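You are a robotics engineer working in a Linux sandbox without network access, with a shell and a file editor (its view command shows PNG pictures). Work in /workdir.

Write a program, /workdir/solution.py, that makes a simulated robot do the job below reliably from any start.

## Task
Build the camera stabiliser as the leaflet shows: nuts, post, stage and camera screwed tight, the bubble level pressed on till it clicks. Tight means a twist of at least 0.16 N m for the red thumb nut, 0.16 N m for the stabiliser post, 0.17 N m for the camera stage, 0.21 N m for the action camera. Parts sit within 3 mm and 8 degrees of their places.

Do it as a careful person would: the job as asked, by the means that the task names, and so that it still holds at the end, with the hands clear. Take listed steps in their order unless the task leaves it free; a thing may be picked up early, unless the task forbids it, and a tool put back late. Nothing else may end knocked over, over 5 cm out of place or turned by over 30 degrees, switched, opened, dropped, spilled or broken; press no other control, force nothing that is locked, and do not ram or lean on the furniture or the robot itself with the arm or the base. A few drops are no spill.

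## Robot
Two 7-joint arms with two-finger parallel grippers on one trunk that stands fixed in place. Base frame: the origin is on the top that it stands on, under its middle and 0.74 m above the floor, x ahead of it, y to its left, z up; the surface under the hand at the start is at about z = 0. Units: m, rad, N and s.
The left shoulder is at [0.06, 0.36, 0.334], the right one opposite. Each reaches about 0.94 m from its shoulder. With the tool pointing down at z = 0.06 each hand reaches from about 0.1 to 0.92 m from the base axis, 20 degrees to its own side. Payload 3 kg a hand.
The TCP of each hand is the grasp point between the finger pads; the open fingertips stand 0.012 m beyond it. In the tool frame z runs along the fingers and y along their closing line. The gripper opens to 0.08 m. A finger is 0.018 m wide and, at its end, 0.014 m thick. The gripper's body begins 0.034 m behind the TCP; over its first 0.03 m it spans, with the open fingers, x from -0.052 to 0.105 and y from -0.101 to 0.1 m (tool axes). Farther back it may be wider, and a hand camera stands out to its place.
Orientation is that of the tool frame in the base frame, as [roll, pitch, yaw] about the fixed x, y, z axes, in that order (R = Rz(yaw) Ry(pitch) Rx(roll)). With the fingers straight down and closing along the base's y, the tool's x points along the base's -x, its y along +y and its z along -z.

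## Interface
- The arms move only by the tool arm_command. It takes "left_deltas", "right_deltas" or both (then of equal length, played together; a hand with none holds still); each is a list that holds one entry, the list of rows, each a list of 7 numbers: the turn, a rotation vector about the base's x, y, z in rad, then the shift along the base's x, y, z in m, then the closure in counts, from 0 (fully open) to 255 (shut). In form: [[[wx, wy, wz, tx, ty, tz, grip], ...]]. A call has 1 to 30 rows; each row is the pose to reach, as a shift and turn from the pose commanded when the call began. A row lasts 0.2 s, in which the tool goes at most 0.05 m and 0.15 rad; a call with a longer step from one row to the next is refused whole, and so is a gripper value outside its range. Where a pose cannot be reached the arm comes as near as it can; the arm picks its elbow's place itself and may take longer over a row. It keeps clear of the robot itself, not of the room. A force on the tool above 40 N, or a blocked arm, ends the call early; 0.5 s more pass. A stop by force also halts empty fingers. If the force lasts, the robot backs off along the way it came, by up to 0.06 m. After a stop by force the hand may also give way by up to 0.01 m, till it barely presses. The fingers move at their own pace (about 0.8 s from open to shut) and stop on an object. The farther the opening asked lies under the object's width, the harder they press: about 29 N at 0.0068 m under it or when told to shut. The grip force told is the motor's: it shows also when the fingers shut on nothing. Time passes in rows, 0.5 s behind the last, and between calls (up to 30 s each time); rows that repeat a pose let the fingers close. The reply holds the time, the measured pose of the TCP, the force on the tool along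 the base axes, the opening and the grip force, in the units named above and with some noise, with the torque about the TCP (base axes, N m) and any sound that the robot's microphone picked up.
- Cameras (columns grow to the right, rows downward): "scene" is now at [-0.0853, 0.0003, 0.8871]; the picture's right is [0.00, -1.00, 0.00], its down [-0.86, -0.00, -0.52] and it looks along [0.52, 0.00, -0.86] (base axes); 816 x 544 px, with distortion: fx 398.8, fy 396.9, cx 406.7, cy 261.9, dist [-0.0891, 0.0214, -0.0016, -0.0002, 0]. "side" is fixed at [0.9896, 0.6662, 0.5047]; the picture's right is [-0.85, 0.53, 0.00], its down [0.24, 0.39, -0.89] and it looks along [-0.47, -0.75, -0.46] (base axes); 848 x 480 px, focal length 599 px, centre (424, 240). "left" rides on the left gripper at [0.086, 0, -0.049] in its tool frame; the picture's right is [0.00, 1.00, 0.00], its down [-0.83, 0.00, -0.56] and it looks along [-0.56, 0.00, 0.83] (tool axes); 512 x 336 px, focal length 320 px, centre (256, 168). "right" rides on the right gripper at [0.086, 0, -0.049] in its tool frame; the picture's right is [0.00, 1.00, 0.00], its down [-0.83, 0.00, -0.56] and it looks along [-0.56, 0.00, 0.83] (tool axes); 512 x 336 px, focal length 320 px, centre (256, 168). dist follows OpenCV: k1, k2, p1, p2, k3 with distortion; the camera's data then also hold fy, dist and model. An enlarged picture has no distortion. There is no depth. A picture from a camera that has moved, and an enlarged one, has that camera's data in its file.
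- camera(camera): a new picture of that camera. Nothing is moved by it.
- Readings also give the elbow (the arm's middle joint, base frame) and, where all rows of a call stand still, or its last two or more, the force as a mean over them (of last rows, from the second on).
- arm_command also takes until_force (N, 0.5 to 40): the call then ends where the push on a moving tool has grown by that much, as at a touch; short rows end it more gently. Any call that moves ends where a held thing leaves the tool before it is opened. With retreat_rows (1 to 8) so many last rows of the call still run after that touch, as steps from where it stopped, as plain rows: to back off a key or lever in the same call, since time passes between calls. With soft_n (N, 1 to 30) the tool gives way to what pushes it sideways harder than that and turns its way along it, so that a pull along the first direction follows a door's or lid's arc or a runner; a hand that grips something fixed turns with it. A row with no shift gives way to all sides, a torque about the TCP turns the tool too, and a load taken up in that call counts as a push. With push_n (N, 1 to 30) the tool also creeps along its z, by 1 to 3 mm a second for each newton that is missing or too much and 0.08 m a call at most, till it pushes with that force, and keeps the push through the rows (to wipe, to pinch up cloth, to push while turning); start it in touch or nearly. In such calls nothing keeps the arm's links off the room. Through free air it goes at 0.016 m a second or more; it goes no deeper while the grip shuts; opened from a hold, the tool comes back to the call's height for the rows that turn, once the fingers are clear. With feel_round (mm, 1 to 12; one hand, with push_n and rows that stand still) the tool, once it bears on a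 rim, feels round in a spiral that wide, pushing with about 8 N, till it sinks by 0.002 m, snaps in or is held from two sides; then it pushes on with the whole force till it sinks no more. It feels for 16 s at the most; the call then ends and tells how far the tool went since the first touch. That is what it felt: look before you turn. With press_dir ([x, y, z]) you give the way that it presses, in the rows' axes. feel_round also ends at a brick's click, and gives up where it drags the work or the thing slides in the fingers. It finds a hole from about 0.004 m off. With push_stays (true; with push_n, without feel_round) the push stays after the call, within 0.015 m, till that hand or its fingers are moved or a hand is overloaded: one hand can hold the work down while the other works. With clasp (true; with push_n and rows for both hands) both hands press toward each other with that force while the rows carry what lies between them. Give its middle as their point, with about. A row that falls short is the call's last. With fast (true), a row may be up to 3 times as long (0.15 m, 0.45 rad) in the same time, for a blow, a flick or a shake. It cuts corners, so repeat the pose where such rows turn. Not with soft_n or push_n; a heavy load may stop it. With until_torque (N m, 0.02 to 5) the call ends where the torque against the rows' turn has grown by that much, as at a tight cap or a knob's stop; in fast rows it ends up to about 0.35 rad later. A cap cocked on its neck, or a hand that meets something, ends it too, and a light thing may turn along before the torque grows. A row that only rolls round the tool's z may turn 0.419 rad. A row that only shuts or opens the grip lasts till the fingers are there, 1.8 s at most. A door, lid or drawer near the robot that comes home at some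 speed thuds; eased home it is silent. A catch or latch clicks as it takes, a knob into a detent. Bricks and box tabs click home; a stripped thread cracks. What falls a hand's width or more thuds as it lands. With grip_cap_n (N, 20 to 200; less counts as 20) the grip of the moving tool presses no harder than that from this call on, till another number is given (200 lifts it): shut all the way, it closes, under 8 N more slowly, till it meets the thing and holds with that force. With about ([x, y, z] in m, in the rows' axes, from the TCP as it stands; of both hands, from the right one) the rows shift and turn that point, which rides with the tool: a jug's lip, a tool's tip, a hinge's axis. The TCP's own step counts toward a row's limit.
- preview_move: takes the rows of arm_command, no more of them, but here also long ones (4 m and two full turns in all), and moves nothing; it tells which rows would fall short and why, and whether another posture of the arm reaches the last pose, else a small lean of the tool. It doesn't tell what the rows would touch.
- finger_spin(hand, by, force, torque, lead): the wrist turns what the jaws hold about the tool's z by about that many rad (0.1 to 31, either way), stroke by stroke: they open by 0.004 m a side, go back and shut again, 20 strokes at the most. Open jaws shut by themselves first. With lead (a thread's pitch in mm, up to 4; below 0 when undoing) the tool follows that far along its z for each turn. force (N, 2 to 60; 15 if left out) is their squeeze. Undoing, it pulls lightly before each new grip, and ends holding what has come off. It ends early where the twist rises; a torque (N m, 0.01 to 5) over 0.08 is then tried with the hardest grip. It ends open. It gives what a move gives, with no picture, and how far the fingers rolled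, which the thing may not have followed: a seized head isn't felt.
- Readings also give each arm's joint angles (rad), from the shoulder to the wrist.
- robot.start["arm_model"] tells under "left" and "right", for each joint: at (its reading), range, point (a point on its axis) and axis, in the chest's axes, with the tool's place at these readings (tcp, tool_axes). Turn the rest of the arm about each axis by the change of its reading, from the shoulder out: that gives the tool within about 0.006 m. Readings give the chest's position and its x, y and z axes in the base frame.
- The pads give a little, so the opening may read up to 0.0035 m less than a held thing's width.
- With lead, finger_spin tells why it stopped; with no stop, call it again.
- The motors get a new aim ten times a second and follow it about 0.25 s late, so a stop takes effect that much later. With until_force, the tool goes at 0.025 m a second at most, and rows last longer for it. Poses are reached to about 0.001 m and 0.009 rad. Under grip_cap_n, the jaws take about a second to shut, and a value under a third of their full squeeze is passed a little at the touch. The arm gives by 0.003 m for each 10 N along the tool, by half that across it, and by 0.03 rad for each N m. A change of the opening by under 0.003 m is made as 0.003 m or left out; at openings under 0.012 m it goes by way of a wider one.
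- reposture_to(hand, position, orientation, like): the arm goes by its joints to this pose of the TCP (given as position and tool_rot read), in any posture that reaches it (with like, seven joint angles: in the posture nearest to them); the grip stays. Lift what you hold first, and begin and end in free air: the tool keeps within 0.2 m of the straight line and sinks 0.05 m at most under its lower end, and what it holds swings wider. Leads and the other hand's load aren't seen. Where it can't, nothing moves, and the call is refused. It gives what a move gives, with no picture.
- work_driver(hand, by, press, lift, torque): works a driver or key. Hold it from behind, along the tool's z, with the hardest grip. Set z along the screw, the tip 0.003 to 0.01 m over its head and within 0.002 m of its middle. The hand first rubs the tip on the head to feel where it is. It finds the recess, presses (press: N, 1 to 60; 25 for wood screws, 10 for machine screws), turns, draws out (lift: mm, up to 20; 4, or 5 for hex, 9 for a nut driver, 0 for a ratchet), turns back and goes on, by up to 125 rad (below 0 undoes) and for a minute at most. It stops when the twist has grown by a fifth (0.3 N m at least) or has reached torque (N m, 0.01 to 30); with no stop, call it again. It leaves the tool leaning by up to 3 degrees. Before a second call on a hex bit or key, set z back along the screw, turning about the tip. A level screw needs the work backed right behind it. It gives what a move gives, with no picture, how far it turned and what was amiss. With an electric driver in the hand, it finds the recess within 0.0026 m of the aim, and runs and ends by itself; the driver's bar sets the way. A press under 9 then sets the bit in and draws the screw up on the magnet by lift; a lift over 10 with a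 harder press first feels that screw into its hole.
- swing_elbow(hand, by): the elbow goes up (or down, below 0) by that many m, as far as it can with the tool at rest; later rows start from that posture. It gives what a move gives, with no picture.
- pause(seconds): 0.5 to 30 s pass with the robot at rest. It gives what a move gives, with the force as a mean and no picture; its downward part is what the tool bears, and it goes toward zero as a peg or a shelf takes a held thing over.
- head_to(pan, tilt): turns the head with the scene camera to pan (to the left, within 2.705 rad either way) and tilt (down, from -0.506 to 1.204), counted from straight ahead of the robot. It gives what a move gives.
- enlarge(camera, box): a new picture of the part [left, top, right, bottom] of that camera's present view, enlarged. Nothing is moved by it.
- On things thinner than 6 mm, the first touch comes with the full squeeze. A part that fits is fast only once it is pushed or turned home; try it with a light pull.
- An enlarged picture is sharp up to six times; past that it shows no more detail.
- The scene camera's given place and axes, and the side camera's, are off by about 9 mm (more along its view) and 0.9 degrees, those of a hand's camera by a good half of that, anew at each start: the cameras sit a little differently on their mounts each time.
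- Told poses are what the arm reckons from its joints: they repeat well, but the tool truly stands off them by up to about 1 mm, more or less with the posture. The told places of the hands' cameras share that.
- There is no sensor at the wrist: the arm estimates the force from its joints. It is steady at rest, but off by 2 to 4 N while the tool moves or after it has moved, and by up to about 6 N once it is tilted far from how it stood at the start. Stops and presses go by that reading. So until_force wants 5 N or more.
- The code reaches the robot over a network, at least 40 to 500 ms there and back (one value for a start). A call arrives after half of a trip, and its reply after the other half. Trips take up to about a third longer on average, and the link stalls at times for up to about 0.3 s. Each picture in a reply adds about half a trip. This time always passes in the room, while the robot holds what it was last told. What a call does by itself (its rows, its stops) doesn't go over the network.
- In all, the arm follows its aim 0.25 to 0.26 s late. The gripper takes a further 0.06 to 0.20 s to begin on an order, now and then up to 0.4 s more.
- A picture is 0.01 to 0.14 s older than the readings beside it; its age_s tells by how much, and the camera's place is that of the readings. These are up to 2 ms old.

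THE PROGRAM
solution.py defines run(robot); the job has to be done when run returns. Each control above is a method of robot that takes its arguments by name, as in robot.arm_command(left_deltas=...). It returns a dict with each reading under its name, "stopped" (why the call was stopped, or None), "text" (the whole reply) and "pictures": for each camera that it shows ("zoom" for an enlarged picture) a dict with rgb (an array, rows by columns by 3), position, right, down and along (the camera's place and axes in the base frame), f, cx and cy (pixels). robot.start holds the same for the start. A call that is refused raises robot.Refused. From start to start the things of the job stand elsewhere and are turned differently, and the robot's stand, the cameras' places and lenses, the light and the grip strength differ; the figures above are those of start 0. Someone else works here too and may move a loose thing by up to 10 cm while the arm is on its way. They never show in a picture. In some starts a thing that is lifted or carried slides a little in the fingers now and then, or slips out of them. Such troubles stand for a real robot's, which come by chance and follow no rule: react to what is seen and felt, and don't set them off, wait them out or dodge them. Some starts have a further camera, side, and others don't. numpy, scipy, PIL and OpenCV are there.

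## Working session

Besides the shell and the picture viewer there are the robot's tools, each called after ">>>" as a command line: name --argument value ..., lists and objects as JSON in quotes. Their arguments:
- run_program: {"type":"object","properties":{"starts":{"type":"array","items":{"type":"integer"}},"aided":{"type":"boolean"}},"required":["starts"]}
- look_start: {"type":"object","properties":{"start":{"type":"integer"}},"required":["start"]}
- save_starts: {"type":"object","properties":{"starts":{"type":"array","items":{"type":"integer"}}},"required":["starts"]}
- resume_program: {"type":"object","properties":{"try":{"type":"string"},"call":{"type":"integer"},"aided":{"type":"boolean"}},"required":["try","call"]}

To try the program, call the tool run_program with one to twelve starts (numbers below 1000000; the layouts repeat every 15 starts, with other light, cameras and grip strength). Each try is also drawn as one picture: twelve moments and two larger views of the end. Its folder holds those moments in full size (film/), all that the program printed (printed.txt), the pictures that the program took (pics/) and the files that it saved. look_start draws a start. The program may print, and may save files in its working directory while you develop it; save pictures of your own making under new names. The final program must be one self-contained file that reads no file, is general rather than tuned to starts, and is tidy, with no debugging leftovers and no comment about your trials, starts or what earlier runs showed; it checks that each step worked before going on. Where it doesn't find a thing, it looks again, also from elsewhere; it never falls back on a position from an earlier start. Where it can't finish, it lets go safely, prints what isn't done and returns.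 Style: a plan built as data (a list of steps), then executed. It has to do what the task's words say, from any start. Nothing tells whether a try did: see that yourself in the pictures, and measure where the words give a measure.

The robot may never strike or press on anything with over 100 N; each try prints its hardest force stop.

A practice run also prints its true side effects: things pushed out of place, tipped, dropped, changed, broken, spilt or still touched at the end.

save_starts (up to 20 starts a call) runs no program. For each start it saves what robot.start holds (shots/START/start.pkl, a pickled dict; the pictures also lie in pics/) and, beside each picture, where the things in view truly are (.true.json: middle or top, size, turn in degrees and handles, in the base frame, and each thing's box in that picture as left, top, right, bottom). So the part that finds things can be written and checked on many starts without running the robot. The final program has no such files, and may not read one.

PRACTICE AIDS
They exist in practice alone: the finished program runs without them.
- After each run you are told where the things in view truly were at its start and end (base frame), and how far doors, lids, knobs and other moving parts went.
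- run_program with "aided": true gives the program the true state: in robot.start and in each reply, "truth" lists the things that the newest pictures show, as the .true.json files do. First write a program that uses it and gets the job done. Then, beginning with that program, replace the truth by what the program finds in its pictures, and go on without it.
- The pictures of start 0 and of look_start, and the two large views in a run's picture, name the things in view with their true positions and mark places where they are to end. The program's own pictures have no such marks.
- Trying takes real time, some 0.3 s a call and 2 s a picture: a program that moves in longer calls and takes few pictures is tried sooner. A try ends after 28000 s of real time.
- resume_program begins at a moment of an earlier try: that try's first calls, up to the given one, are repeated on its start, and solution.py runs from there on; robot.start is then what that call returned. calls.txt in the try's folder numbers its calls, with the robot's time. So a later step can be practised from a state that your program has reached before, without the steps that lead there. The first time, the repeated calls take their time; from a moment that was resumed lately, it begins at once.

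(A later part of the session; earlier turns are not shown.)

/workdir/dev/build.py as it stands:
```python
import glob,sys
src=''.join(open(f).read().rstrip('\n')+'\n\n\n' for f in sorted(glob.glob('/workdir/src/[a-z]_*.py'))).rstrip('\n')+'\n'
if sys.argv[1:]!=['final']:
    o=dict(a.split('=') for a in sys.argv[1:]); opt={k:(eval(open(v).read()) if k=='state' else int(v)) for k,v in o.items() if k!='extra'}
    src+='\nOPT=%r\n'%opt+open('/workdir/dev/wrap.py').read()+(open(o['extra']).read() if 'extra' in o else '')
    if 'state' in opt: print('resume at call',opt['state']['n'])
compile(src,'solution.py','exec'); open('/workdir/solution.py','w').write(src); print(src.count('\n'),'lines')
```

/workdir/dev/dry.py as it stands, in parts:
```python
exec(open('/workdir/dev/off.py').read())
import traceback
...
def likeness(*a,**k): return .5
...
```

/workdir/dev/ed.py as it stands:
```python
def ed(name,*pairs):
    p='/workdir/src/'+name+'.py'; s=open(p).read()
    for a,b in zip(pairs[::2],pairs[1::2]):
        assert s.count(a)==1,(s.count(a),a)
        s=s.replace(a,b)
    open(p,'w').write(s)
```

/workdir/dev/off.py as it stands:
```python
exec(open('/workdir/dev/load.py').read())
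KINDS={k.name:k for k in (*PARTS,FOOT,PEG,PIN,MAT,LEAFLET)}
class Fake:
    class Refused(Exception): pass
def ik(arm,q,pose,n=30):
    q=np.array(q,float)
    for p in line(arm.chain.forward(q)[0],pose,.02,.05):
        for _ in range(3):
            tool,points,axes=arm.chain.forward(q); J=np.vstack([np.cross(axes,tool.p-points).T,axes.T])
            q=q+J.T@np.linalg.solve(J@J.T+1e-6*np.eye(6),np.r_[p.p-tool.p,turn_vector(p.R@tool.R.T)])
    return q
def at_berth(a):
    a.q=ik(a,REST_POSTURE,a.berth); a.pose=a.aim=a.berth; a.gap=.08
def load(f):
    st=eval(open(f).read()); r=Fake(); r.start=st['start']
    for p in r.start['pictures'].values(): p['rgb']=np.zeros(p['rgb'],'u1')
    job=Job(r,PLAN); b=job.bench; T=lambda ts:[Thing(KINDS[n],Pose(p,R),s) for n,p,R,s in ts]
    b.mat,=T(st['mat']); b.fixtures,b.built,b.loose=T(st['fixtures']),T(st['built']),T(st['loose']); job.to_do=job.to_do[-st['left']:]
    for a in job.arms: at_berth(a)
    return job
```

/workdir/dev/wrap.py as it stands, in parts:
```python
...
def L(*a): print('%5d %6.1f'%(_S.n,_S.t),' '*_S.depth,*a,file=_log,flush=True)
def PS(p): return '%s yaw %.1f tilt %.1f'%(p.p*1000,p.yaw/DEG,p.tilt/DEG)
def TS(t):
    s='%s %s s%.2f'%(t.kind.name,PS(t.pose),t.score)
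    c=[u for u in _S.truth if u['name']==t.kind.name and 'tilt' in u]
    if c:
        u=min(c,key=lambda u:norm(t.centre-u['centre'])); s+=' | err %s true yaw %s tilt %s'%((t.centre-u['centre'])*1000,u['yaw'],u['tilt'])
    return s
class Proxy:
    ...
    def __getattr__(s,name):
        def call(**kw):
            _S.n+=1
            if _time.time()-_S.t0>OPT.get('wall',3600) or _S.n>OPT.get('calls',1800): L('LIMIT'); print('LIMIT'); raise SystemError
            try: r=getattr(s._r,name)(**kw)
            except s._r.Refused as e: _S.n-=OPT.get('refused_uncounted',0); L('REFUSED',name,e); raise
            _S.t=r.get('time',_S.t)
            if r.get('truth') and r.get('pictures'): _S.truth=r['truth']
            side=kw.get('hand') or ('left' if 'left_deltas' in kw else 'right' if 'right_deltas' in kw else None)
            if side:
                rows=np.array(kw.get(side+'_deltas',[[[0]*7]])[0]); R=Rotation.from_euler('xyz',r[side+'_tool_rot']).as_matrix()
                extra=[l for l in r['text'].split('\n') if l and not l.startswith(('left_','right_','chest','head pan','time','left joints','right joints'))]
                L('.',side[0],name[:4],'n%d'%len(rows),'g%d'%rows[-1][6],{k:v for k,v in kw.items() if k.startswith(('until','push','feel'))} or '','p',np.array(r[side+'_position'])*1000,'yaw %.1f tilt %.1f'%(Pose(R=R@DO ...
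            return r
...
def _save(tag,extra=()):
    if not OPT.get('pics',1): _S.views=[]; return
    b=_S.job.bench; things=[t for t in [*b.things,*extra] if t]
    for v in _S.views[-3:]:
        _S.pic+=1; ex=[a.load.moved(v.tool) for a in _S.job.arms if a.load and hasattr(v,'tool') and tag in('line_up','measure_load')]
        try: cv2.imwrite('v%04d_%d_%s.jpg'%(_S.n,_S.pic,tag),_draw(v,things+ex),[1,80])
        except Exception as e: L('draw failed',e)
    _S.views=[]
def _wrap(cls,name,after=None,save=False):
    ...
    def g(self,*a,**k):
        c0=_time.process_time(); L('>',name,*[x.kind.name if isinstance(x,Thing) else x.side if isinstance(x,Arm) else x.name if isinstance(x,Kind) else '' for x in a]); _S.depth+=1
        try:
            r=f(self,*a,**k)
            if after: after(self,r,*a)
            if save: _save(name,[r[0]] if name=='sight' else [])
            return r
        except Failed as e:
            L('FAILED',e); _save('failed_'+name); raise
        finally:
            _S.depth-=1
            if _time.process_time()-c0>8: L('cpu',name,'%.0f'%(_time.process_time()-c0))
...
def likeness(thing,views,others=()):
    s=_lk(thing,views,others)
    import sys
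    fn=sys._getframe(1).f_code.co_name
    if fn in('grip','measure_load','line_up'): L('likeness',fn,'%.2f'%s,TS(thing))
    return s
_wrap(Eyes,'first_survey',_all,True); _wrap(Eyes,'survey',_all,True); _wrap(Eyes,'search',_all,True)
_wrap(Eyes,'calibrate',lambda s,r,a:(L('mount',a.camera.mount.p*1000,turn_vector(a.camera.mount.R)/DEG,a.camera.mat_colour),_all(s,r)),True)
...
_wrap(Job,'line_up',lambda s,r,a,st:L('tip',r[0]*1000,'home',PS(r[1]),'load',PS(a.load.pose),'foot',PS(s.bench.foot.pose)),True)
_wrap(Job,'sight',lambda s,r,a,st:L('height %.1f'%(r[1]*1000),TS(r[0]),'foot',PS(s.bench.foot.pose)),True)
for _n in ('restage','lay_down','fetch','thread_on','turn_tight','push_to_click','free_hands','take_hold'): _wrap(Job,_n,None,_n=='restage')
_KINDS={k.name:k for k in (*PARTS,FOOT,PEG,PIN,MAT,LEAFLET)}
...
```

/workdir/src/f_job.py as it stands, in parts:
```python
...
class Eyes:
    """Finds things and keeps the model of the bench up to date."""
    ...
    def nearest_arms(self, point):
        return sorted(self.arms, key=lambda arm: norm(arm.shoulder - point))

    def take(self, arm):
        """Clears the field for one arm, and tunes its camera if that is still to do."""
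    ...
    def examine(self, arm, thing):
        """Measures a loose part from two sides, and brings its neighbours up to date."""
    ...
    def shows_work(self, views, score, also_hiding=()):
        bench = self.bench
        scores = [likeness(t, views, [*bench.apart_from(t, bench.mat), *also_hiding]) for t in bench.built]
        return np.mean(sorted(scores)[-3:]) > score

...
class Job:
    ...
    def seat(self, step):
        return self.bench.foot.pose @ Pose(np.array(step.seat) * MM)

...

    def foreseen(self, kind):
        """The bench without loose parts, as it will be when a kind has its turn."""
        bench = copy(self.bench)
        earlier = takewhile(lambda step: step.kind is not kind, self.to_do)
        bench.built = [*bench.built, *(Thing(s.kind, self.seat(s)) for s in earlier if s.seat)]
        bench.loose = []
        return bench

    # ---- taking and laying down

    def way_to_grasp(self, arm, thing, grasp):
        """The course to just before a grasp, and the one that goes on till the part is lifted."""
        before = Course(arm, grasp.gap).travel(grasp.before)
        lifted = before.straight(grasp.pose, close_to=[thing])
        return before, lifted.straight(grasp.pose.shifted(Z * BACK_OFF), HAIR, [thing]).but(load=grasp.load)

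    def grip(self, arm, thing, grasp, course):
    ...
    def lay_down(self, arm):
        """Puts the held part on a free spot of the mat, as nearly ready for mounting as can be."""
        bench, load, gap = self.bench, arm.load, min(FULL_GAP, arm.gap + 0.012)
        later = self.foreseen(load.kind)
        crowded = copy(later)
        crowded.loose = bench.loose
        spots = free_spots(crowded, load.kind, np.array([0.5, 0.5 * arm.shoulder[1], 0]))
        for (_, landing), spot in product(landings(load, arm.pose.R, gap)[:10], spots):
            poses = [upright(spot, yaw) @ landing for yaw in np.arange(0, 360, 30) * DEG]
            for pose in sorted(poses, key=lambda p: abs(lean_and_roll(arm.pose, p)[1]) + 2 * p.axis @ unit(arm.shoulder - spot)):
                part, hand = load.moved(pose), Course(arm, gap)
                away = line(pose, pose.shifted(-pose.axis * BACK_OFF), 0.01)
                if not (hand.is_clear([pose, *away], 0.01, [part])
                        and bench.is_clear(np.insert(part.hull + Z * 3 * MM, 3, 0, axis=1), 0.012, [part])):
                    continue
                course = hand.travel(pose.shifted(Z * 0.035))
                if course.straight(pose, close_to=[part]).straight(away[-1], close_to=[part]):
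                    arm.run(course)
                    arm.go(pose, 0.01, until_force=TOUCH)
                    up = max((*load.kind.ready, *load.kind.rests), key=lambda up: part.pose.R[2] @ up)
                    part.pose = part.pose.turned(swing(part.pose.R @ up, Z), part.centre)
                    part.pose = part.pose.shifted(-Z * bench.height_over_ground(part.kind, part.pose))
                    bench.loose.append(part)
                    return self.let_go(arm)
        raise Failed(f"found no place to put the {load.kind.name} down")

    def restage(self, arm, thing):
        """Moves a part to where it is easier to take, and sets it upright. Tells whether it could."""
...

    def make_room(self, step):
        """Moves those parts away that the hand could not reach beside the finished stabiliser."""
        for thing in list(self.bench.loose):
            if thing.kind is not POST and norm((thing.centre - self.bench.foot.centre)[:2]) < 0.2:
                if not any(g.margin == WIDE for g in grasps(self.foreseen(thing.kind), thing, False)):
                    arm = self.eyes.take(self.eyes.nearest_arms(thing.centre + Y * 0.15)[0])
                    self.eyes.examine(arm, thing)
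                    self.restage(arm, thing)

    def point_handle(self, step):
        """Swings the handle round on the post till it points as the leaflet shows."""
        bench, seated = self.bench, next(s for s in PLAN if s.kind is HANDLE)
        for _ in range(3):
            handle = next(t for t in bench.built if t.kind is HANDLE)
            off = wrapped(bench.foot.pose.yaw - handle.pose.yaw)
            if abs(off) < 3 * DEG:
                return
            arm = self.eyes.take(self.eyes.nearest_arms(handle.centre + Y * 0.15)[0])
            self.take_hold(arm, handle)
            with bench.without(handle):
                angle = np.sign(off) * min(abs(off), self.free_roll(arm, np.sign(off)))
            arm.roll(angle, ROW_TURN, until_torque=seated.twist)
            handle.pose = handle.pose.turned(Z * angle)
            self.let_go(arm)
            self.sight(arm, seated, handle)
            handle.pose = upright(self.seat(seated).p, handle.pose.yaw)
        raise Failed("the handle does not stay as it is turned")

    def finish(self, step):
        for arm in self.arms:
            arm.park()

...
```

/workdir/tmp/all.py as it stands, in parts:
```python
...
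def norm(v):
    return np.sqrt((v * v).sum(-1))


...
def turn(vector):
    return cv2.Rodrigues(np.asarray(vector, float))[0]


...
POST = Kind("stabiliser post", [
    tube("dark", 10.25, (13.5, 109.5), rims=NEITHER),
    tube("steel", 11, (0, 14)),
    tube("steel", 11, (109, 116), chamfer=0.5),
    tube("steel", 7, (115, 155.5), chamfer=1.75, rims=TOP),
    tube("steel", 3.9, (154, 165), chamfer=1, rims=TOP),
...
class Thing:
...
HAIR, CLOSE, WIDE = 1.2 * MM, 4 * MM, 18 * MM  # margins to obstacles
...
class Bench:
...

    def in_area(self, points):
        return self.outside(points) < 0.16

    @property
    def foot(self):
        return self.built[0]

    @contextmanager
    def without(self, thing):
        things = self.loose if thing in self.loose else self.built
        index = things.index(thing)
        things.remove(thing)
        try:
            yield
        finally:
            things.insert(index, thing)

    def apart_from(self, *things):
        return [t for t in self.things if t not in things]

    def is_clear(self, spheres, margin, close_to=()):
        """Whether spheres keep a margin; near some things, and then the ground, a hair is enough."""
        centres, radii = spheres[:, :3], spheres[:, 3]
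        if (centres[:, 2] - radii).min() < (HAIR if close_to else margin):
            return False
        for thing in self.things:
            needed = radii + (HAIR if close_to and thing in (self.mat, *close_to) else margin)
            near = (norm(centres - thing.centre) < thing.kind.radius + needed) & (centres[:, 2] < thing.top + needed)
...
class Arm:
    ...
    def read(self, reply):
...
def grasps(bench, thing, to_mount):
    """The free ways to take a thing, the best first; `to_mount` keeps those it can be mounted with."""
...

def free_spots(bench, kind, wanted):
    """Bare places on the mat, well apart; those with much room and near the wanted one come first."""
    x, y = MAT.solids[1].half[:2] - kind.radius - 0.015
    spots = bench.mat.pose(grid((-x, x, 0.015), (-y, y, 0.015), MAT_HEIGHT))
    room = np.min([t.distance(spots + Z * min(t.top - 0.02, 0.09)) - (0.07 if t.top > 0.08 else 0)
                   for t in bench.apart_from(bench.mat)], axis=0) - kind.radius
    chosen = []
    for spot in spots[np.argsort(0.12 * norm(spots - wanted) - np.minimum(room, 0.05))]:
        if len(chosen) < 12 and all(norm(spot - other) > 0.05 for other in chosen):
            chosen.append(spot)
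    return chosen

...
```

```bash
cd /workdir; python - <<'E'
import sys; sys.path.insert(0,'/workdir/dev')
from ed import ed
s=open('/workdir/src/f_job.py').read()
a=s.index('    def foreseen(self'); b=s.index('    # ---- taking and laying')
s=s[:a]+'''    @contextmanager
    def foreseen(self, thing):
        """The bench as it will be when a loose part has its turn."""
        bench = self.bench
        now = bench.built, bench.loose
        earlier = takewhile(lambda step: step.kind is not thing.kind, self.to_do)
        bench.built, bench.loose = [*bench.built, *(Thing(s.kind, self.seat(s)) for s in earlier if s.seat)], [thing]
        try:
            yield
        finally:
            bench.built, bench.loose = now

'''+s[b:]
a=s.index('    def make_room(self'); b=s.index('    def point_handle')
s=s[:a]+'''    def stays_in_reach(self, thing):
        with self.foreseen(thing):
            roomy = [grasp for grasp in grasps(self.bench, thing, False) if grasp.margin == WIDE]
            return any(self.way_to_grasp(arm, thing, grasp)[1] for arm in self.arms for grasp in roomy[:12])

    def make_room(self, step):
        """Moves those parts away that no hand could reach beside the growing stabiliser."""
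        self.finish(step)
        near = [t for t in self.bench.loose if t.kind is not POST and norm(t.centre - self.bench.foot.centre) < 0.22]
        for thing in [t for t in near if not self.stays_in_reach(t)]:
            arm = self.eyes.take(self.eyes.nearest_arms(thing.centre + Y * 0.15)[0])
            self.eyes.examine(arm, thing)
            self.restage(arm, thing)

'''+s[b:]
open('/workdir/src/f_job.py','w').write(s)
ed('f_job','''        later = self.foreseen(load.kind)
        crowded = copy(later)
        crowded.loose = bench.loose
        spots = free_spots(crowded, load.kind, np.array([0.5, 0.5 * arm.shoulder[1], 0]))
''','''        spots = free_spots(bench, load.kind, arm.shoulder)
''')
ed('e_grasps','''def free_spots(bench, kind, wanted):
    """Bare places on the mat, well apart; those with much room and near the wanted one come first."""''',
'''def free_spots(bench, kind, shoulder):
    """Bare places on the mat, well apart, the roomiest first. An arm should not pass the work to get there."""''',
'''    chosen = []
    for spot in spots[np.argsort(0.12 * norm(spots - wanted) - np.minimum(room, 0.05))]:''',
'''    ways, work = (spots - shoulder)[:, :2], (bench.foot.centre - shoulder)[:2]
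    passing = norm(work - ways * np.minimum(ways @ work / norm(ways) ** 2, 1)[:, None])
    cost = 0.15 * np.abs(norm(ways) - 0.5) - np.minimum(room, 0.05) - np.minimum(passing, 0.18)
    chosen = []
    for spot in spots[np.argsort(cost)]:''')
w=open('/workdir/dev/wrap.py').read()
w=w.replace("_wrap(Job,'sight',lambda s,r,a,st:L('height %.1f'%(r[1]*1000),TS(r[0]),'foot',PS(s.bench.foot.pose)),True)","_wrap(Job,'sight',lambda s,r,a,st,p:L('height %.1f'%(r*1000),TS(p),'foot',TS(s.bench.foot)),True)")
w=w.replace("if save: _save(name,[r[0]] if name=='sight' else [])","if save: _save(name)")
w=w.replace("'gap %.1f gf %.0f'%(r[side+'_finger_gap']*1000,r[side+'_grip_force'])","'gap %.1f gf %.0f el %.2f'%(r[side+'_finger_gap']*1000,r[side+'_grip_force'],r[side+'_elbow'][2])")
w=w.replace("if fn in('grip','measure_load','line_up')","if fn in('grip','measure_load')")
w=w.replace("_wrap(Eyes,'first_survey'","_sw=Eyes.shows_work\ndef shows_work(s,views,score,h=()):\n    L('work',np.array([100*likeness(t,views,[*s.bench.apart_from(t,s.bench.mat),*h]) for t in s.bench.built]).astype(int)); return _sw(s,views,score,h)\nEyes.shows_work=shows_work\n_wrap(Eyes,'first_survey'")
w=w.replace("for _n in ('restage','lay_down','fetch','thread_on','turn_tight','push_to_click','free_hands','take_hold'): _wrap(Job,_n,None,_n=='restage')","for _n in ('restage','lay_down','fetch','thread_on','free_hands','take_hold'): _wrap(Job,_n,None,_n=='restage')\nfor _n in ('turn_tight','push_to_click'): _wrap(Job,_n,lambda s,r,*a:L('felt',r))")
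w=w.replace("L('.',side[0],name[:4],","L('.',side[0],name[:4]*(name!='arm_command'),").replace("{k:v for k,v in kw.items() if k.startswith(('until','push','feel'))} or ''","*['%s=%s'%(k[-6:],v) for k,v in kw.items() if k.startswith(('until','push','feel'))]")
w=w.replace("' | '.join(extra)[:260])","' | '.join(extra).replace('the commanded pose is now the measured one','').replace('the force on the tool changed by as much as','F').replace('the torque grew by the amount asked','T').replace(' (%s hand)'%side,'')[:300])")
open('/workdir/dev/wrap.py','w').write(w)
E
for s in 016_start15 016_start17 016_start25 014_start16; do timeout 550 python dev/dry.py runs/$s/state01.txt; done
```

```text
016_start15 r:nut@329,-239/t92 lean10 m18 -> 545,-241/t90 r:nut@545,-241/t90 lean60 m18 -> 545,-241/t0 LIMIT [ 2.9 -0.6 -2.4  2.3 -0.8  0.6 -1.1] [ 0.5  -0.07  0.07] -> 545,178/t0 l:hand@395,273/t0 lean0 m10 [handle yaw -0 tool [ 0.  0. -1.]] l:came@551,278/t91 lean33 m18 -> 595,293/t0 | left 0 elbow 0.50 0.36 cpu 30
016_start17 l:hand@294,262/t90 lean20 m18 [handle yaw -165 tool [ 0.2 -0.9 -0.3]] l:hand@472,-3/t0 lean0 m10 -> 564,311/t0 l:came@562,178/t90 lean60 m18 -> 598,292/t0 -> 566,309/t0 | left 0 elbow 0.49 0.37 cpu 34
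016_start25 LIMIT [ 2.9 -0.6 -2.4  2.3 -0.8  0.6  0.2] [ 0.5  -0.07  0.07] -> 611,171/t0 l:hand@513,173/t90 lean2 m10 [handle yaw 15 tool [ 0.3 -1.   0. ]] l:hand@523,6/t0 lean0 m10 -> 535,188/t0 l:came@608,305/t91 lean61 m18 -> 600,289/t0 | left 0 elbow 0.48 0.39 cpu 33
014_start16 -> 560,-354/t0 l:hand@479,175/t90 lean20 m18 -> 593,45/t90 l:hand@593,45/t90 lean10 m18 [handle yaw -165 tool [ 0.3 -0.9 -0.2]] l:hand@471,-104/t0 lean0 m10 l:came@350,129/t92 lean11 m4 -> 594,193/t90 l:came@594,193/t90 lean40 m18 -> 594,193/t0 -> 562,210/t0 | left 0 elbow 0.48 0.33 cpu 35
```

```bash
cd /workdir; python dev/build.py wall=4500 calls=1200
```

```text
1945 lines
```

>>> run_program --starts '[15,17,25,28]' --aided true

```text
start 15: the program ran to its end; ended at 433 s after 258 calls; force stops 0; side effects: none; picture: runs/018_start15/film.png
truly, at the start (base frame, m): large counterweight middle [0.311, -0.319, 0.005], turned -131.0 degrees; large counterweight middle [0.411, -0.161, 0.017], turned -104.0 degrees; small counterweight middle [0.495, -0.149, 0.017], turned 82.0 degrees; large counterweight middle [0.621, -0.231, 0.017], turned -150.0 degrees; large counterweight middle [0.571, -0.392, 0.005], turned 117.0 degrees; small counterweight middle [0.426, -0.358, 0.013], turned 2.0 degrees; bearing ring middle [0.671, -0.051, 0.012], turned -159.0 degrees; gimbal handle middle [0.395, 0.27, 0.052], turned -147.0 degrees; top collar middle [0.641, 0.302, 0.018], turned -47.0 degrees; red thumb nut middle [0.374, -0.051, 0.019], turned -92.0 degrees; red thumb nut middle [0.331, -0.241, 0.013], turned 81.0 degrees; stabiliser post middle [0.41, 0.2, 0.095], turned 90.0 degrees; camera stage middle [0.484, 0.296, 0.026], turned 102.0 degrees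; action camera middle [0.551, 0.274, 0.032], turned 89.0 degrees; bubble level middle [0.655, 0.109, 0.019], turned -105.0 degrees; stabiliser foot middle [0.495, 0.0, 0.039], turned 90.0 degrees
truly, at the end (base frame, m): large counterweight middle [0.494, 0.073, 0.039], turned -43.0 degrees; large counterweight middle [0.494, 0.073, 0.029], turned 166.0 degrees; small counterweight middle [0.495, -0.149, 0.017], turned 82.0 degrees; large counterweight middle [0.49, -0.071, 0.029], turned 133.0 degrees; large counterweight middle [0.489, -0.071, 0.039], turned 86.0 degrees; small counterweight middle [0.426, -0.358, 0.013], turned 2.0 degrees; bearing ring middle [0.671, -0.051, 0.012], turned -158.0 degrees; gimbal handle middle [0.395, 0.27, 0.052], turned -147.0 degrees; top collar middle [0.641, 0.302, 0.018], turned -47.0 degrees; red thumb nut middle [0.374, -0.051, 0.019], turned -92.0 degrees; red thumb nut middle [0.331, -0.241, 0.013], turned 81.0 degrees; stabiliser post middle [0.41, 0.2, 0.095], turned 90.0 degrees; camera stage middle [0.484, 0.296, 0.026], turned 102.0 degrees; action camera middle [0.551, 0.274, 0.032], turned 89.0 degrees; bubble level middle [0.655, 0.109, 0.019], turned -105.0 degrees; tour t-shirt middle [0.286, -0.486, 0.035], its own corners (two of the hem, then the upper outer ends) [[0.262, -0.426, 0.001], [0.309, -0.477, 0.001], [0.275, -0.592, 0.001], [0.247, -0.511, 0.001]], the middle of its top edge [0.264, -0.502, 0.077], 17% lying open
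put on a large counterweight: the large counterweight does not go onto its pin
put on a large counterweight: the work is not where it was
put on a large counterweight: the work is not where it was
put on a large counterweight: the work is not where it was
put on a large counterweight: the work is not where it was
put on a large counterweight: the work is not where it was
left 15 t 433.2 wall 841

start 17: the program ran to its end; ended at 1299 s after 717 calls; force stops 0; side effects: none; picture: runs/018_start17/film.png
truly, at the start (base frame, m): large counterweight middle [0.59, -0.055, 0.017], turned -90.0 degrees; large counterweight middle [0.472, -0.225, 0.017], turned 42.0 degrees; small counterweight middle [0.303, -0.273, 0.005], turned 148.0 degrees; large counterweight middle [0.402, -0.356, 0.015], turned -125.0 degrees; large counterweight middle [0.567, -0.416, 0.005], turned -33.0 degrees; small counterweight middle [0.611, -0.164, 0.017], turned -88.0 degrees; bearing ring middle [0.521, 0.341, 0.016], turned -10.0 degrees; gimbal handle middle [0.293, 0.26, 0.014], turned 146.0 degrees; top collar middle [0.62, 0.031, 0.018], turned 68.0 degrees; red thumb nut middle [0.632, -0.372, 0.007], turned -25.0 degrees; red thumb nut middle [0.452, -0.132, 0.019], turned -91.0 degrees; stabiliser post middle [0.41, 0.2, 0.095], turned 90.0 degrees; camera stage middle [0.382, 0.078, 0.026], turned 119.0 degrees; action camera middle [0.56, 0.176, 0.032], turned -178.0 degrees; bubble level middle [0.402, 0.012, 0.019], turned 0.0 degrees; stabiliser foot middle [0.495, 0.0, 0.039], turned 90.0 degrees
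truly, at the end (base frame, m): large counterweight middle [0.498, 0.073, 0.029], turned -145.0 degrees; large counterweight middle [0.495, -0.071, 0.029], turned -123.0 degrees; small counterweight middle [0.495, -0.071, 0.048], turned 72.0 degrees; large counterweight middle [0.499, 0.073, 0.039], turned -41.0 degrees; large counterweight middle [0.496, -0.071, 0.039], turned -110.0 degrees; small counterweight middle [0.498, 0.073, 0.048], turned -167.0 degrees; bearing ring middle [0.497, 0.001, 0.143], turned -87.0 degrees; gimbal handle middle [0.521, -0.003, 0.126], turned 82.0 degrees; top collar middle [0.562, 0.309, 0.018], turned 168.0 degrees; red thumb nut middle [0.495, -0.071, 0.06], turned 145.0 degrees; red thumb nut middle [0.499, 0.073, 0.06], turned -87.0 degrees; stabiliser post middle [0.497, 0.001, 0.107], turned -108.0 degrees; camera stage middle [0.382, 0.078, 0.026], turned 119.0 degrees; action camera middle [0.56, 0.176, 0.032], turned -178.0 degrees; bubble level middle [0.402, 0.012, 0.019], turned 0.0 degrees; tour t-shirt middle [0.286, -0.486, 0.035], its own corners (two of the hem, then the upper outer ends) [[0.262, -0.426, 0.001], [0.309, -0.477, 0.001], [0.275, -0.592, 0.001], [0.247, -0.511, 0.001]], the middle of its top edge [0.265, -0.502, 0.077], 17% lying open
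put on a large counterweight: the work is not where it was
put on a large counterweight: the work is not where it was
put on a large counterweight: the work is not where it was
put on the handle: the work is not where it was
put on the collar: the work is not where it was
put on the collar: the work is not where it was
put on the collar: the two views of the top collar do not agree
put on the collar: the work is not where it was
put on the collar: the two views of the top collar do not agree
put on the collar: the two views of the top collar do not agree
left 5 t 1299.2 wall 2769

start 25: the program ran to its end; ended at 1192 s after 604 calls; force stops 0; side effects: none; picture: runs/018_start25/film.png
truly, at the start (base frame, m): large counterweight middle [0.392, -0.093, 0.017], turned 114.0 degrees; large counterweight middle [0.374, -0.181, 0.017], turned 74.0 degrees; small counterweight middle [0.565, -0.338, 0.017], turned 143.0 degrees; large counterweight middle [0.404, -0.25, 0.017], turned 14.0 degrees; large counterweight middle [0.608, -0.132, 0.017], turned -1.0 degrees; small counterweight middle [0.65, -0.049, 0.017], turned -141.0 degrees; bearing ring middle [0.459, 0.349, 0.016], turned 58.0 degrees; gimbal handle middle [0.568, 0.165, 0.026], turned -97.0 degrees; top collar middle [0.671, 0.098, 0.013], turned 57.0 degrees; red thumb nut middle [0.463, -0.392, 0.007], turned 39.0 degrees; red thumb nut middle [0.566, -0.27, 0.019], turned 37.0 degrees; stabiliser post middle [0.41, 0.2, 0.095], turned 90.0 degrees; camera stage middle [0.389, 0.094, 0.026], turned 94.0 degrees; action camera middle [0.601, 0.302, 0.032], turned -51.0 degrees; bubble level middle [0.631, 0.054, 0.019], turned 126.0 degrees; stabiliser foot middle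 [0.495, 0.0, 0.039], turned 90.0 degrees
truly, at the end (base frame, m): large counterweight middle [0.497, 0.069, 0.029], turned -160.0 degrees; large counterweight middle [0.497, 0.069, 0.039], turned 43.0 degrees; small counterweight middle [0.494, -0.075, 0.048], turned -126.0 degrees; large counterweight middle [0.494, -0.075, 0.039], turned 84.0 degrees; large counterweight middle [0.494, -0.076, 0.029], turned 72.0 degrees; small counterweight middle [0.497, 0.068, 0.048], turned 129.0 degrees; bearing ring middle [0.495, -0.004, 0.143], turned 145.0 degrees; gimbal handle middle [0.578, 0.169, 0.026], turned -1.0 degrees; top collar middle [0.673, 0.097, 0.013], turned 58.0 degrees; red thumb nut middle [0.494, -0.076, 0.06], turned -144.0 degrees; red thumb nut middle [0.496, 0.068, 0.06], turned 34.0 degrees; stabiliser post middle [0.495, -0.004, 0.107], turned 90.0 degrees; camera stage middle [0.389, 0.094, 0.026], turned 93.0 degrees; action camera middle [0.601, 0.302, 0.032], turned -51.0 degrees; bubble level middle [0.382, -0.16, 0.019], turned 125.0 degrees; tour t-shirt middle [0.286, -0.486, 0.035], its own corners (two of the hem, then the upper outer ends) [[0.262, -0.426, 0.001], [0.309, -0.477, 0.001], [0.275, -0.592, 0.001], [0.247, -0.511, 0.001]], the middle of its top edge [0.264, -0.502, 0.077], 17% lying open
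put on a large counterweight: the fingers did not close well on the large counterweight
put on the handle: the work is not where it was
put on the handle: the work is not where it was
put on the handle: the work is not where it was
put on the handle: the work is not where it was
put on the handle: the work is not where it was
put on the handle: the work is not where it was
left 7 t 1191.8 wall 2732

start 28: the program ran to its end; ended at 726 s after 395 calls; force stops 0; side effects: none; picture: runs/018_start28/film.png
truly, at the start (base frame, m): large counterweight middle [0.405, -0.395, 0.017], turned 90.0 degrees; large counterweight middle [0.614, -0.152, 0.017], turned 114.0 degrees; small counterweight middle [0.647, -0.509, 0.005], turned 15.0 degrees; large counterweight middle [0.569, -0.243, 0.017], turned 122.0 degrees; large counterweight middle [0.474, -0.391, 0.017], turned -29.0 degrees; small counterweight middle [0.424, -0.151, 0.017], turned -94.0 degrees; bearing ring middle [0.663, -0.231, 0.016], turned -115.0 degrees; gimbal handle middle [0.351, 0.217, 0.02], turned 170.0 degrees; top collar middle [0.674, 0.091, 0.012], turned -53.0 degrees; red thumb nut middle [0.387, -0.477, 0.007], turned 82.0 degrees; red thumb nut middle [0.475, -0.227, 0.019], turned -3.0 degrees; stabiliser post middle [0.41, 0.1, 0.095], turned 90.0 degrees; camera stage middle [0.358, 0.014, 0.026], turned 17.0 degrees; action camera middle [0.54, 0.153, 0.032], turned -48.0 degrees; bubble level middle [0.412, -0.064, 0.019], turned -164.0 degrees; tour t-shirt middle [0.286, -0.586, 0.035], its own corners (two of the hem, then the upper outer ends) [[0.262, -0.526, 0.001], [0.309, -0.577, 0.001], [0.275, -0.692, 0.001], [0.247, -0.611, 0.001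]], the middle of its top edge [0.264, -0.602, 0.077], 17% lying open
truly, at the end (base frame, m): large counterweight middle [0.496, -0.172, 0.039], turned 63.0 degrees; large counterweight middle [0.498, -0.028, 0.029], turned 102.0 degrees; small counterweight middle [0.496, -0.171, 0.048], turned 93.0 degrees; large counterweight middle [0.496, -0.172, 0.029], turned 51.0 degrees; large counterweight middle [0.497, -0.027, 0.039], turned -73.0 degrees; small counterweight middle [0.497, -0.028, 0.048], turned -98.0 degrees; bearing ring middle [0.663, -0.231, 0.016], turned -115.0 degrees; gimbal handle middle [0.351, 0.217, 0.02], turned 170.0 degrees; top collar middle [0.675, 0.092, 0.012], turned -54.0 degrees; red thumb nut middle [0.496, -0.172, 0.06], turned -106.0 degrees; red thumb nut middle [0.497, -0.028, 0.06], turned -11.0 degrees; stabiliser post middle [0.41, 0.1, 0.095], turned 90.0 degrees; camera stage middle [0.358, 0.014, 0.026], turned 17.0 degrees; action camera middle [0.54, 0.153, 0.032], turned -48.0 degrees; bubble level middle [0.412, -0.064, 0.019], turned -164.0 degrees; tour t-shirt middle [0.286, -0.586, 0.035], its own corners (two of the hem, then the upper outer ends) [[0.262, -0.526, 0.001], [0.309, -0.577, 0.001], [0.275, -0.692, 0.001], [0.247, -0.611, 0.001]], the middle of its top edge [0.265, -0.602, 0.077], 17% lying open
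put on a large counterweight: the large counterweight has moved
put on a large counterweight: it found no way there; nothing moved
put on a small counterweight: the small counterweight slipped out of the fingers
screw on the post: the foot is not where it was
screw on the post: the foot is not where it was
screw on the post: the foot is not where it was
screw on the post: the foot is not where it was
screw on the post: the foot is not where it was
screw on the post: the foot is not where it was
left 9 t 725.9 wall 1934
```

```bash
cd /workdir; for s in 15 17 25 28; do echo "--- $s"; grep -B1 "FAILED the work\|FAILED the foot" runs/018_start$s/log.txt | grep -v "FAILED\|^--" | cut -c1-120 | head -12; echo ok:; grep " work \[" runs/018_start$s/log.txt | cut -c1-100 | awk 'NR%3==0' | head -14; done; grep -h "leant\|hardest press\|out of reach" runs/018_*/log.txt | cut -c1-250 | head
```

```text
--- 15
  205  349.7   work [28  0  0  0]
  225  378.3   work [45  0  5  0]
  235  394.8   work [45  0  2  0]
  244  410.1   work [45  0  2  0]
  253  426.1   work [45  0  2  0]
ok:
   47   84.2    work [33]
   76  128.2   work [56  0]
  119  207.1   work [53 14  0]
  141  240.9    work [29  0 42  0]
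  152  254.4    work [24  0 46  0]
  163  269.4    work [22  0 42  0]
  191  317.4    work [34  0 43  0]
  205  349.7   work [28  0  0  0]
  225  378.3   work [45  0  5  0]
  242  402.0   work [39  4  1 37 49]
  253  426.1   work [45  0  2  0]
--- 17
   70  113.0    work [34  0]
   95  150.0    work [35  0]
  122  191.0    work [35  0]
  519  946.7    work [ 0  0  0  0  0  0  0  0  0 23 10]
  615 1140.0    work [ 0  0  0  2  0  0  0 16  0 16  0 19]
  643 1183.8    work [ 0  0  0  0  0  0  0  0  0 18  1 33]
  686 1247.2    work [ 0  0  0  0  0  0  0  0  0 17  0 29]
ok:
   49   87.5   work [60]
   68  111.8    work [41  0]
   93  148.8    work [37  0]
  118  187.0    work [36  0]
  145  227.8    work [36  0]
  172  273.1    work [32 35  0]
  186  292.8   work [61 15  0]
  206  320.4    work [37  0 38  0]
  229  355.9    work [24  7  0 39  0]
  279  456.6    work [34  0  6  0 55  0]
  306  499.3    work [34 11  0 39  0 48  0]
  374  646.2    work [19  0  7  0 25  0 60  0]
  445  797.6    work [48  4  0 21  0 26  0 62  0]
  485  883.8   work [62  8 10 33 39 33 44 53 54]
--- 25
  476  946.7    work [ 0  0  0  0  0  0  0  0  0 20  8]
  500  996.4    work [ 0  0  0  0  0  0  0  0  0 11  1]
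  524 1042.6    work [ 0  0  0  0  0  0  0  0  0 12  1]
  548 1086.9    work [ 0  0  0  0  0  0  0  0  0 11  1]
  572 1131.3    work [ 0  0  0  0  0  0  0  0  0 13  1]
  596 1175.7    work [ 0  0  0  0  0  0  0  0  0 11  1]
ok:
   54  108.6   work [63]
   81  149.7   work [68  0]
  117  204.7   work [40 16  0]
  139  236.5   work [62  0 10  0]
  172  293.5    work [15  0  0  0 65  0]
  252  460.0   work [47 11  0 42  0 47  0]
  378  726.7    work [48  5  0 16  0 23  0 58  0]
  390  755.8    work [47  4  0 18  0 23  0 59  0]
  403  785.9    work [47  4  0 17  0 23  0 58  0]
  443  885.1   work [58  4  6 30 36 31 31 52 35]
  476  946.7    work [ 0  0  0  0  0  0  0  0  0 20  8]
  510 1012.6   work [17  3  4 23 16 30 27 24 21 19 22]
  548 1086.9    work [ 0  0  0  0  0  0  0  0  0 11  1]
  582 1147.7   work [22  3  4 25 16 32 28 27 22 19 23]
--- 28
  344  637.2    . l  n18 g0 p [498.6 -82.2 223.3] yaw -89.5 tilt 14.9 F [0.6, 0.2, -0.5] T [-0.02, 0.16, 0.14] gap 80.0 
  353  653.9    . l  n18 g0 p [497.7 -82.3 223.9] yaw -90.1 tilt 15.1 F [0.1, 0.1, -0.2] T [0.11, 0.12, 0.16] gap 80.0 g
  362  668.9    . l  n18 g0 p [498.6 -82.6 224.4] yaw -90.2 tilt 15.0 F [-0.4, 0.4, 0.0] T [0.07, -0.04, 0.1] gap 80.0 g
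  371  684.2    . l  n18 g0 p [497.3 -82.6 224.1] yaw -90.6 tilt 14.7 F [-0.4, 0.1, -1.1] T [0.01, 0.03, 0.16] gap 80.0 
  380  699.9    . l  n18 g0 p [498.3 -81.1 223.9] yaw -89.9 tilt 15.0 F [0.3, -0.1, -0.7] T [0.03, 0.21, 0.04] gap 80.0 
  389  716.4    . l  n18 g0 p [496.9 -80.6 224.7] yaw -89.8 tilt 15.1 F [-0.6, -0.7, -0.8] T [0.0, 0.13, 0.09] gap 80.0 
ok:
   67  122.2   work [65]
   92  158.8   work [65  0]
  118  200.4   work [59 14  0]
  141  233.3   work [55  0 17  0]
  177  286.2   work [59  7 10 37 40 61]
  202  330.7   work [57  0  8  0 34  0]
  270  477.6   work [23  9  0 28  0 53  0]
  340  624.0   work [49  0  8  0 36  0 49  0]
  370  677.4   work [63  6  7 34 35 40 40 57 46]
  526  966.5   . l  n5 g142 p [ 416.6 -263.8  241.8] yaw 133.2 tilt 20.3 F [0.2, -0.6, 0.0] T [0.22, -0.12, -0.12] gap 35.4 gf 0 el 0.41 q  left hand out of reach, approached as far as the arm can: row 5 (row 5: the arm is stretched; short by 0.039 m
```

```bash
cd /workdir; cat dev/mont.py; ls runs/018_start15/ | grep -i "v01[4-9]\|v02[0-2]" | tr '\n' ' '; ls runs/018_start17/ | grep "v05\|v06" | tr '\n' ' '; ls runs/018_start28 | grep v03[45]
```

```text
import sys,cv2,numpy as np,glob
# usage: mont.py out cols scale files...
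out=sys.argv[1]; cols=int(sys.argv[2]); sc=float(sys.argv[3]); fs=sys.argv[4:]
ims=[cv2.imread(f) for f in fs]
h,w=ims[0].shape[:2]; h=int(h*sc); w=int(w*sc)
T=[]
for f,im in zip(fs,ims):
    im=cv2.resize(im,(w,h),interpolation=cv2.INTER_AREA if sc<1 else cv2.INTER_CUBIC)
    cv2.putText(im,f.split('/')[-1][:-4],(3,12),0,0.4,(0,255,255),1); T.append(im)
while len(T)%cols: T.append(np.zeros_like(T[0]))
cv2.imwrite(out,np.vstack([np.hstack(T[i:i+cols]) for i in range(0,len(T),cols)]))
v0143_35_line_up.jpg v0143_36_line_up.jpg v0154_37_line_up.jpg v0154_38_line_up.jpg v0154_39_line_up.jpg v0163_40_line_up.jpg v0163_41_line_up.jpg v0176_42_survey.jpg v0176_43_survey.jpg v0176_44_survey.jpg v0180_45_examine.jpg v0180_46_examine.jpg v0185_47_grip.jpg v0191_48_line_up.jpg v0191_49_line_up.jpg v0197_50_line_up.jpg v0197_51_line_up.jpg v0205_52_failed_sight.jpg v0213_53_survey.jpg v0213_54_survey.jpg v0213_55_survey.jpg v0215_56_sight.jpg v0220_57_grip.jpg v0225_58_failed_sight.jpg v0505_97_sight.jpg v0510_98_examine.jpg v0510_99_examine.jpg v0515_100_grip.jpg v0519_101_failed_line_up.jpg v0530_102_survey.jpg v0530_103_survey.jpg v0534_104_examine.jpg v0534_105_examine.jpg v0539_106_grip.jpg v0544_107_line_up.jpg v0548_108_line_up.jpg v0557_109_sight.jpg v0562_110_grip.jpg v0567_111_sight.jpg v0575_112_grip.jpg v0580_113_sight.jpg v0584_114_examine.jpg v0584_115_examine.jpg v0590_116_grip.jpg v0597_117_restage.jpg v0601_118_examine.jpg v0601_119_examine.jpg v0606_120_grip.jpg v0610_121_line_up.jpg v0615_122_failed_line_up.jpg v0625_123_survey.jpg v0625_124_survey.jpg v0629_125_examine.jpg v0629_126_examine.jpg v0634_127_grip.jpg v0638_128_line_up.jpg v0643_129_failed_line_up.jpg v0654_130_survey.jpg v0654_131_survey.jpg v0654_132_survey.jpg v0658_133_failed_examine.jpg v0658_134_failed_examine.jpg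 v0665_135_survey.jpg v0665_136_survey.jpg v0669_137_examine.jpg v0669_138_examine.jpg v0674_139_grip.jpg v0680_140_line_up.jpg v0680_141_line_up.jpg v0686_142_failed_line_up.jpg v0686_143_failed_line_up.jpg v0697_144_survey.jpg v0697_145_survey.jpg v0697_146_survey.jpg v0340_62_sight.jpg
v0345_63_failed_calibrate.jpg
v0352_64_survey.jpg
v0352_65_survey.jpg
v0354_66_failed_calibrate.jpg
```

```bash
cd /workdir; A=runs/018_start15; B=runs/018_start17; python dev/mont.py tmp/m.png 3 0.9 $A/v0143_36* $A/v0205_52* $B/v0519_101* $B/v0548_108* $B/v0615_122* $B/v0658_134* runs/018_start25/v0500*line_up* runs/018_start28/v0345* $B/v0580_113*; sed -n '/STEP 4/,$p' $A/log.txt | sed -n '18,52p' | cut -c1-200
```

```text
  133  233.3   . r  n2 g255 p [ 571.4 -392.9   68.7] yaw -72.3 tilt 0.3 F [-0.5, -0.3, -1.8] T [-0.19, -0.05, -0.06] gap 45.0 gf 33 el 0.59 q  
  134  235.8  . r  n9 g255 p [494.6 -69.8 109.1] yaw -14.7 tilt 0.5 F [-0.8, -0.1, 0.6] T [-0.04, -0.09, -0.09] gap 45.0 gf 33 el 0.61 q [ 0.7  0.3 -0.1  2.3  0.   0.5  0.8] 
  134  235.8  > thread_on right 
  134  235.8   > line_up right 
  135  235.8    likeness measure_load 0.53 large counterweight [493.  -69.8  97.4] yaw 60.0 tilt 0.1 s0.48 | err [-1.  -0.8  2.4] true yaw 175.0 tilt 0
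  135  235.8    work [31  0 37  0]
  136  236.9    . r  n1 g255 p [498.4 -72.5 107.2] yaw -14.7 tilt 0.5 F [-1.9, 0.9, -0.1] T [-0.21, -0.18, -0.08] gap 45.0 gf 34 el 0.61 q  
  137  236.9    likeness measure_load 0.54 large counterweight [496.2 -72.5  95.6] yaw 60.0 tilt 0.1 s0.48 | err [-1.8 -0.5  1.6] true yaw 175.0 tilt 0
  137  236.9    work [30  0 42  0]
  137  236.9    tip [495.5 -72.4  65.8] home [497.7 -72.7  45.6] yaw 165.3 tilt 179.6 load [ 2.1 -0.3 11.6] yaw 105.3 tilt 179.6 foot [494.7  -0.5  12. ] yaw 91.0 tilt 0.0
  138  238.7   . r  n3 g255 p [497.8 -72.3  80.5] yaw -14.7 tilt 0.3 F [-0.6, 0.4, 0.6] T [-0.04, -0.04, 0.06] gap 45.0 gf 34 el 0.60 q  
  139  239.7   . r  n7 g255 _force=8 p [498.3 -72.4  79.7] yaw -14.7 tilt 0.4 F [-2.2, 0.5, 1.3] T [-0.12, -0.15, -0.01] gap 44.8 gf 33 el 0.60 q  stopped in row 2: F was asked; the commanded pose now
  140  240.9   . r  n3 g255 p [497.7 -72.9 106.8] yaw -14.7 tilt 0.4 F [-0.5, 0.3, -1.4] T [0.02, -0.14, -0.07] gap 44.8 gf 34 el 0.61 q  
  140  240.9   > line_up right 
  141  240.9    likeness measure_load 0.48 large counterweight [495.5 -72.7  95.3] yaw 60.0 tilt 2.1 s0.48 | err [-1.3 -0.7  2.3] true yaw 174.0 tilt 2
  141  240.9    work [29  0 42  0]
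  142  242.1    . r  n1 g255 p [497.5 -71.8 106.9] yaw -14.8 tilt 1.9 F [-0.8, 1.1, -0.6] T [-0.11, -0.2, -0.14] gap 44.8 gf 33 el 0.61 q  
  143  242.1    likeness measure_load 0.49 large counterweight [495.8 -71.8  95.9] yaw 59.9 tilt 0.2 s0.48 | err [-1.2 -0.8  1.9] true yaw 174.0 tilt 0
  143  242.1    work [27  0 48  0]
  143  242.1    tip [496.1 -72.5  65.8] home [498.1 -72.6  45.5] yaw 165.2 tilt 178.0 load [ 2.3 -0.2 11.5] yaw 105.3 tilt 178.0 foot [495.1  -0.5  12. ] yaw 91.4 tilt 0.0
  144  243.9   . r  n3 g255 p [498.  -72.1  80. ] yaw -14.8 tilt 1.9 F [1.3, -0.2, 0.2] T [-0.05, 0.07, 0.01] gap 44.8 gf 33 el 0.60 q  
  145  245.3   . r  n4 g255 p [498.5 -72.6  79.6] yaw -14.8 tilt 1.9 F [-0.3, -0.5, 1.0] T [0.1, 0.02, -0.02] gap 44.8 gf 33 el 0.60 q  
  146  246.4   . r  n7 g255 _force=8 p [498.8 -72.3  79.3] yaw -14.8 tilt 1.9 F [-1.6, -0.1, 1.2] T [0.06, -0.07, -0.07] gap 44.8 gf 33 el 0.60 q  stopped in row 2: F was asked; the commanded pose now
  147  250.5   . r  n3 g255 push_n=8 _round=4 p [497.5 -72.6  71. ] yaw -14.8 tilt 2.2 F [-1.9, -1.0, 3.8] T [0.18, -0.14, 0.01] gap 43.6 gf 32 el 0.59 q  the right tool went since the first touch: [-
  148  251.6   . r  n6 g255 _force=8 p [497.4 -72.6  70.9] yaw -14.8 tilt 2.2 F [-2.6, -1.4, 3.7] T [0.19, -0.22, 0.0] gap 43.6 gf 33 el 0.59 q  stopped in row 2: F was asked; the commanded pose now l
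  149  253.0   . r  n4 g255 p [497.5 -73.1 106.9] yaw -14.8 tilt 2.1 F [1.1, 0.8, -0.9] T [-0.19, 0.11, -0.02] gap 43.6 gf 33 el 0.61 q  
  149  253.0   > line_up right 
  150  253.0    likeness measure_load 0.23 large counterweight [494.4 -73.   97. ] yaw 61.2 tilt 10.6 s0.48 | err [-0.7 -1.1  3. ] true yaw 165.0 tilt 14
  150  253.0    work [27  0 48  0]
  151  254.4    . r  n2 g255 p [497.1 -72.7 105.8] yaw -15.2 tilt 12.4 F [0.5, -0.6, 1.6] T [0.06, 0.11, 0.15] gap 43.6 gf 33 el 0.61 q  
  152  254.4    likeness measure_load 0.47 large counterweight [495.1 -72.1  95.2] yaw 60.7 tilt 3.4 s0.48 | err [-1.6 -0.2  2.2] true yaw 165.0 tilt 4
  152  254.4    work [24  0 46  0]
  153  255.6    . r  n1 g255 p [497.2 -72.9 106.8] yaw -15.0 tilt 15.5 F [-0.6, 0.8, 0.1] T [-0.15, -0.03, 0.14] gap 43.6 gf 32 el 0.61 q  
  154  255.6    likeness measure_load 0.46 large counterweight [495.6 -72.9  96.1] yaw 60.7 tilt 0.2 s0.48 | err [-1.4  0.   2.1] true yaw 165.0 tilt 0
  154  255.6    work [22  0 44  0]
```

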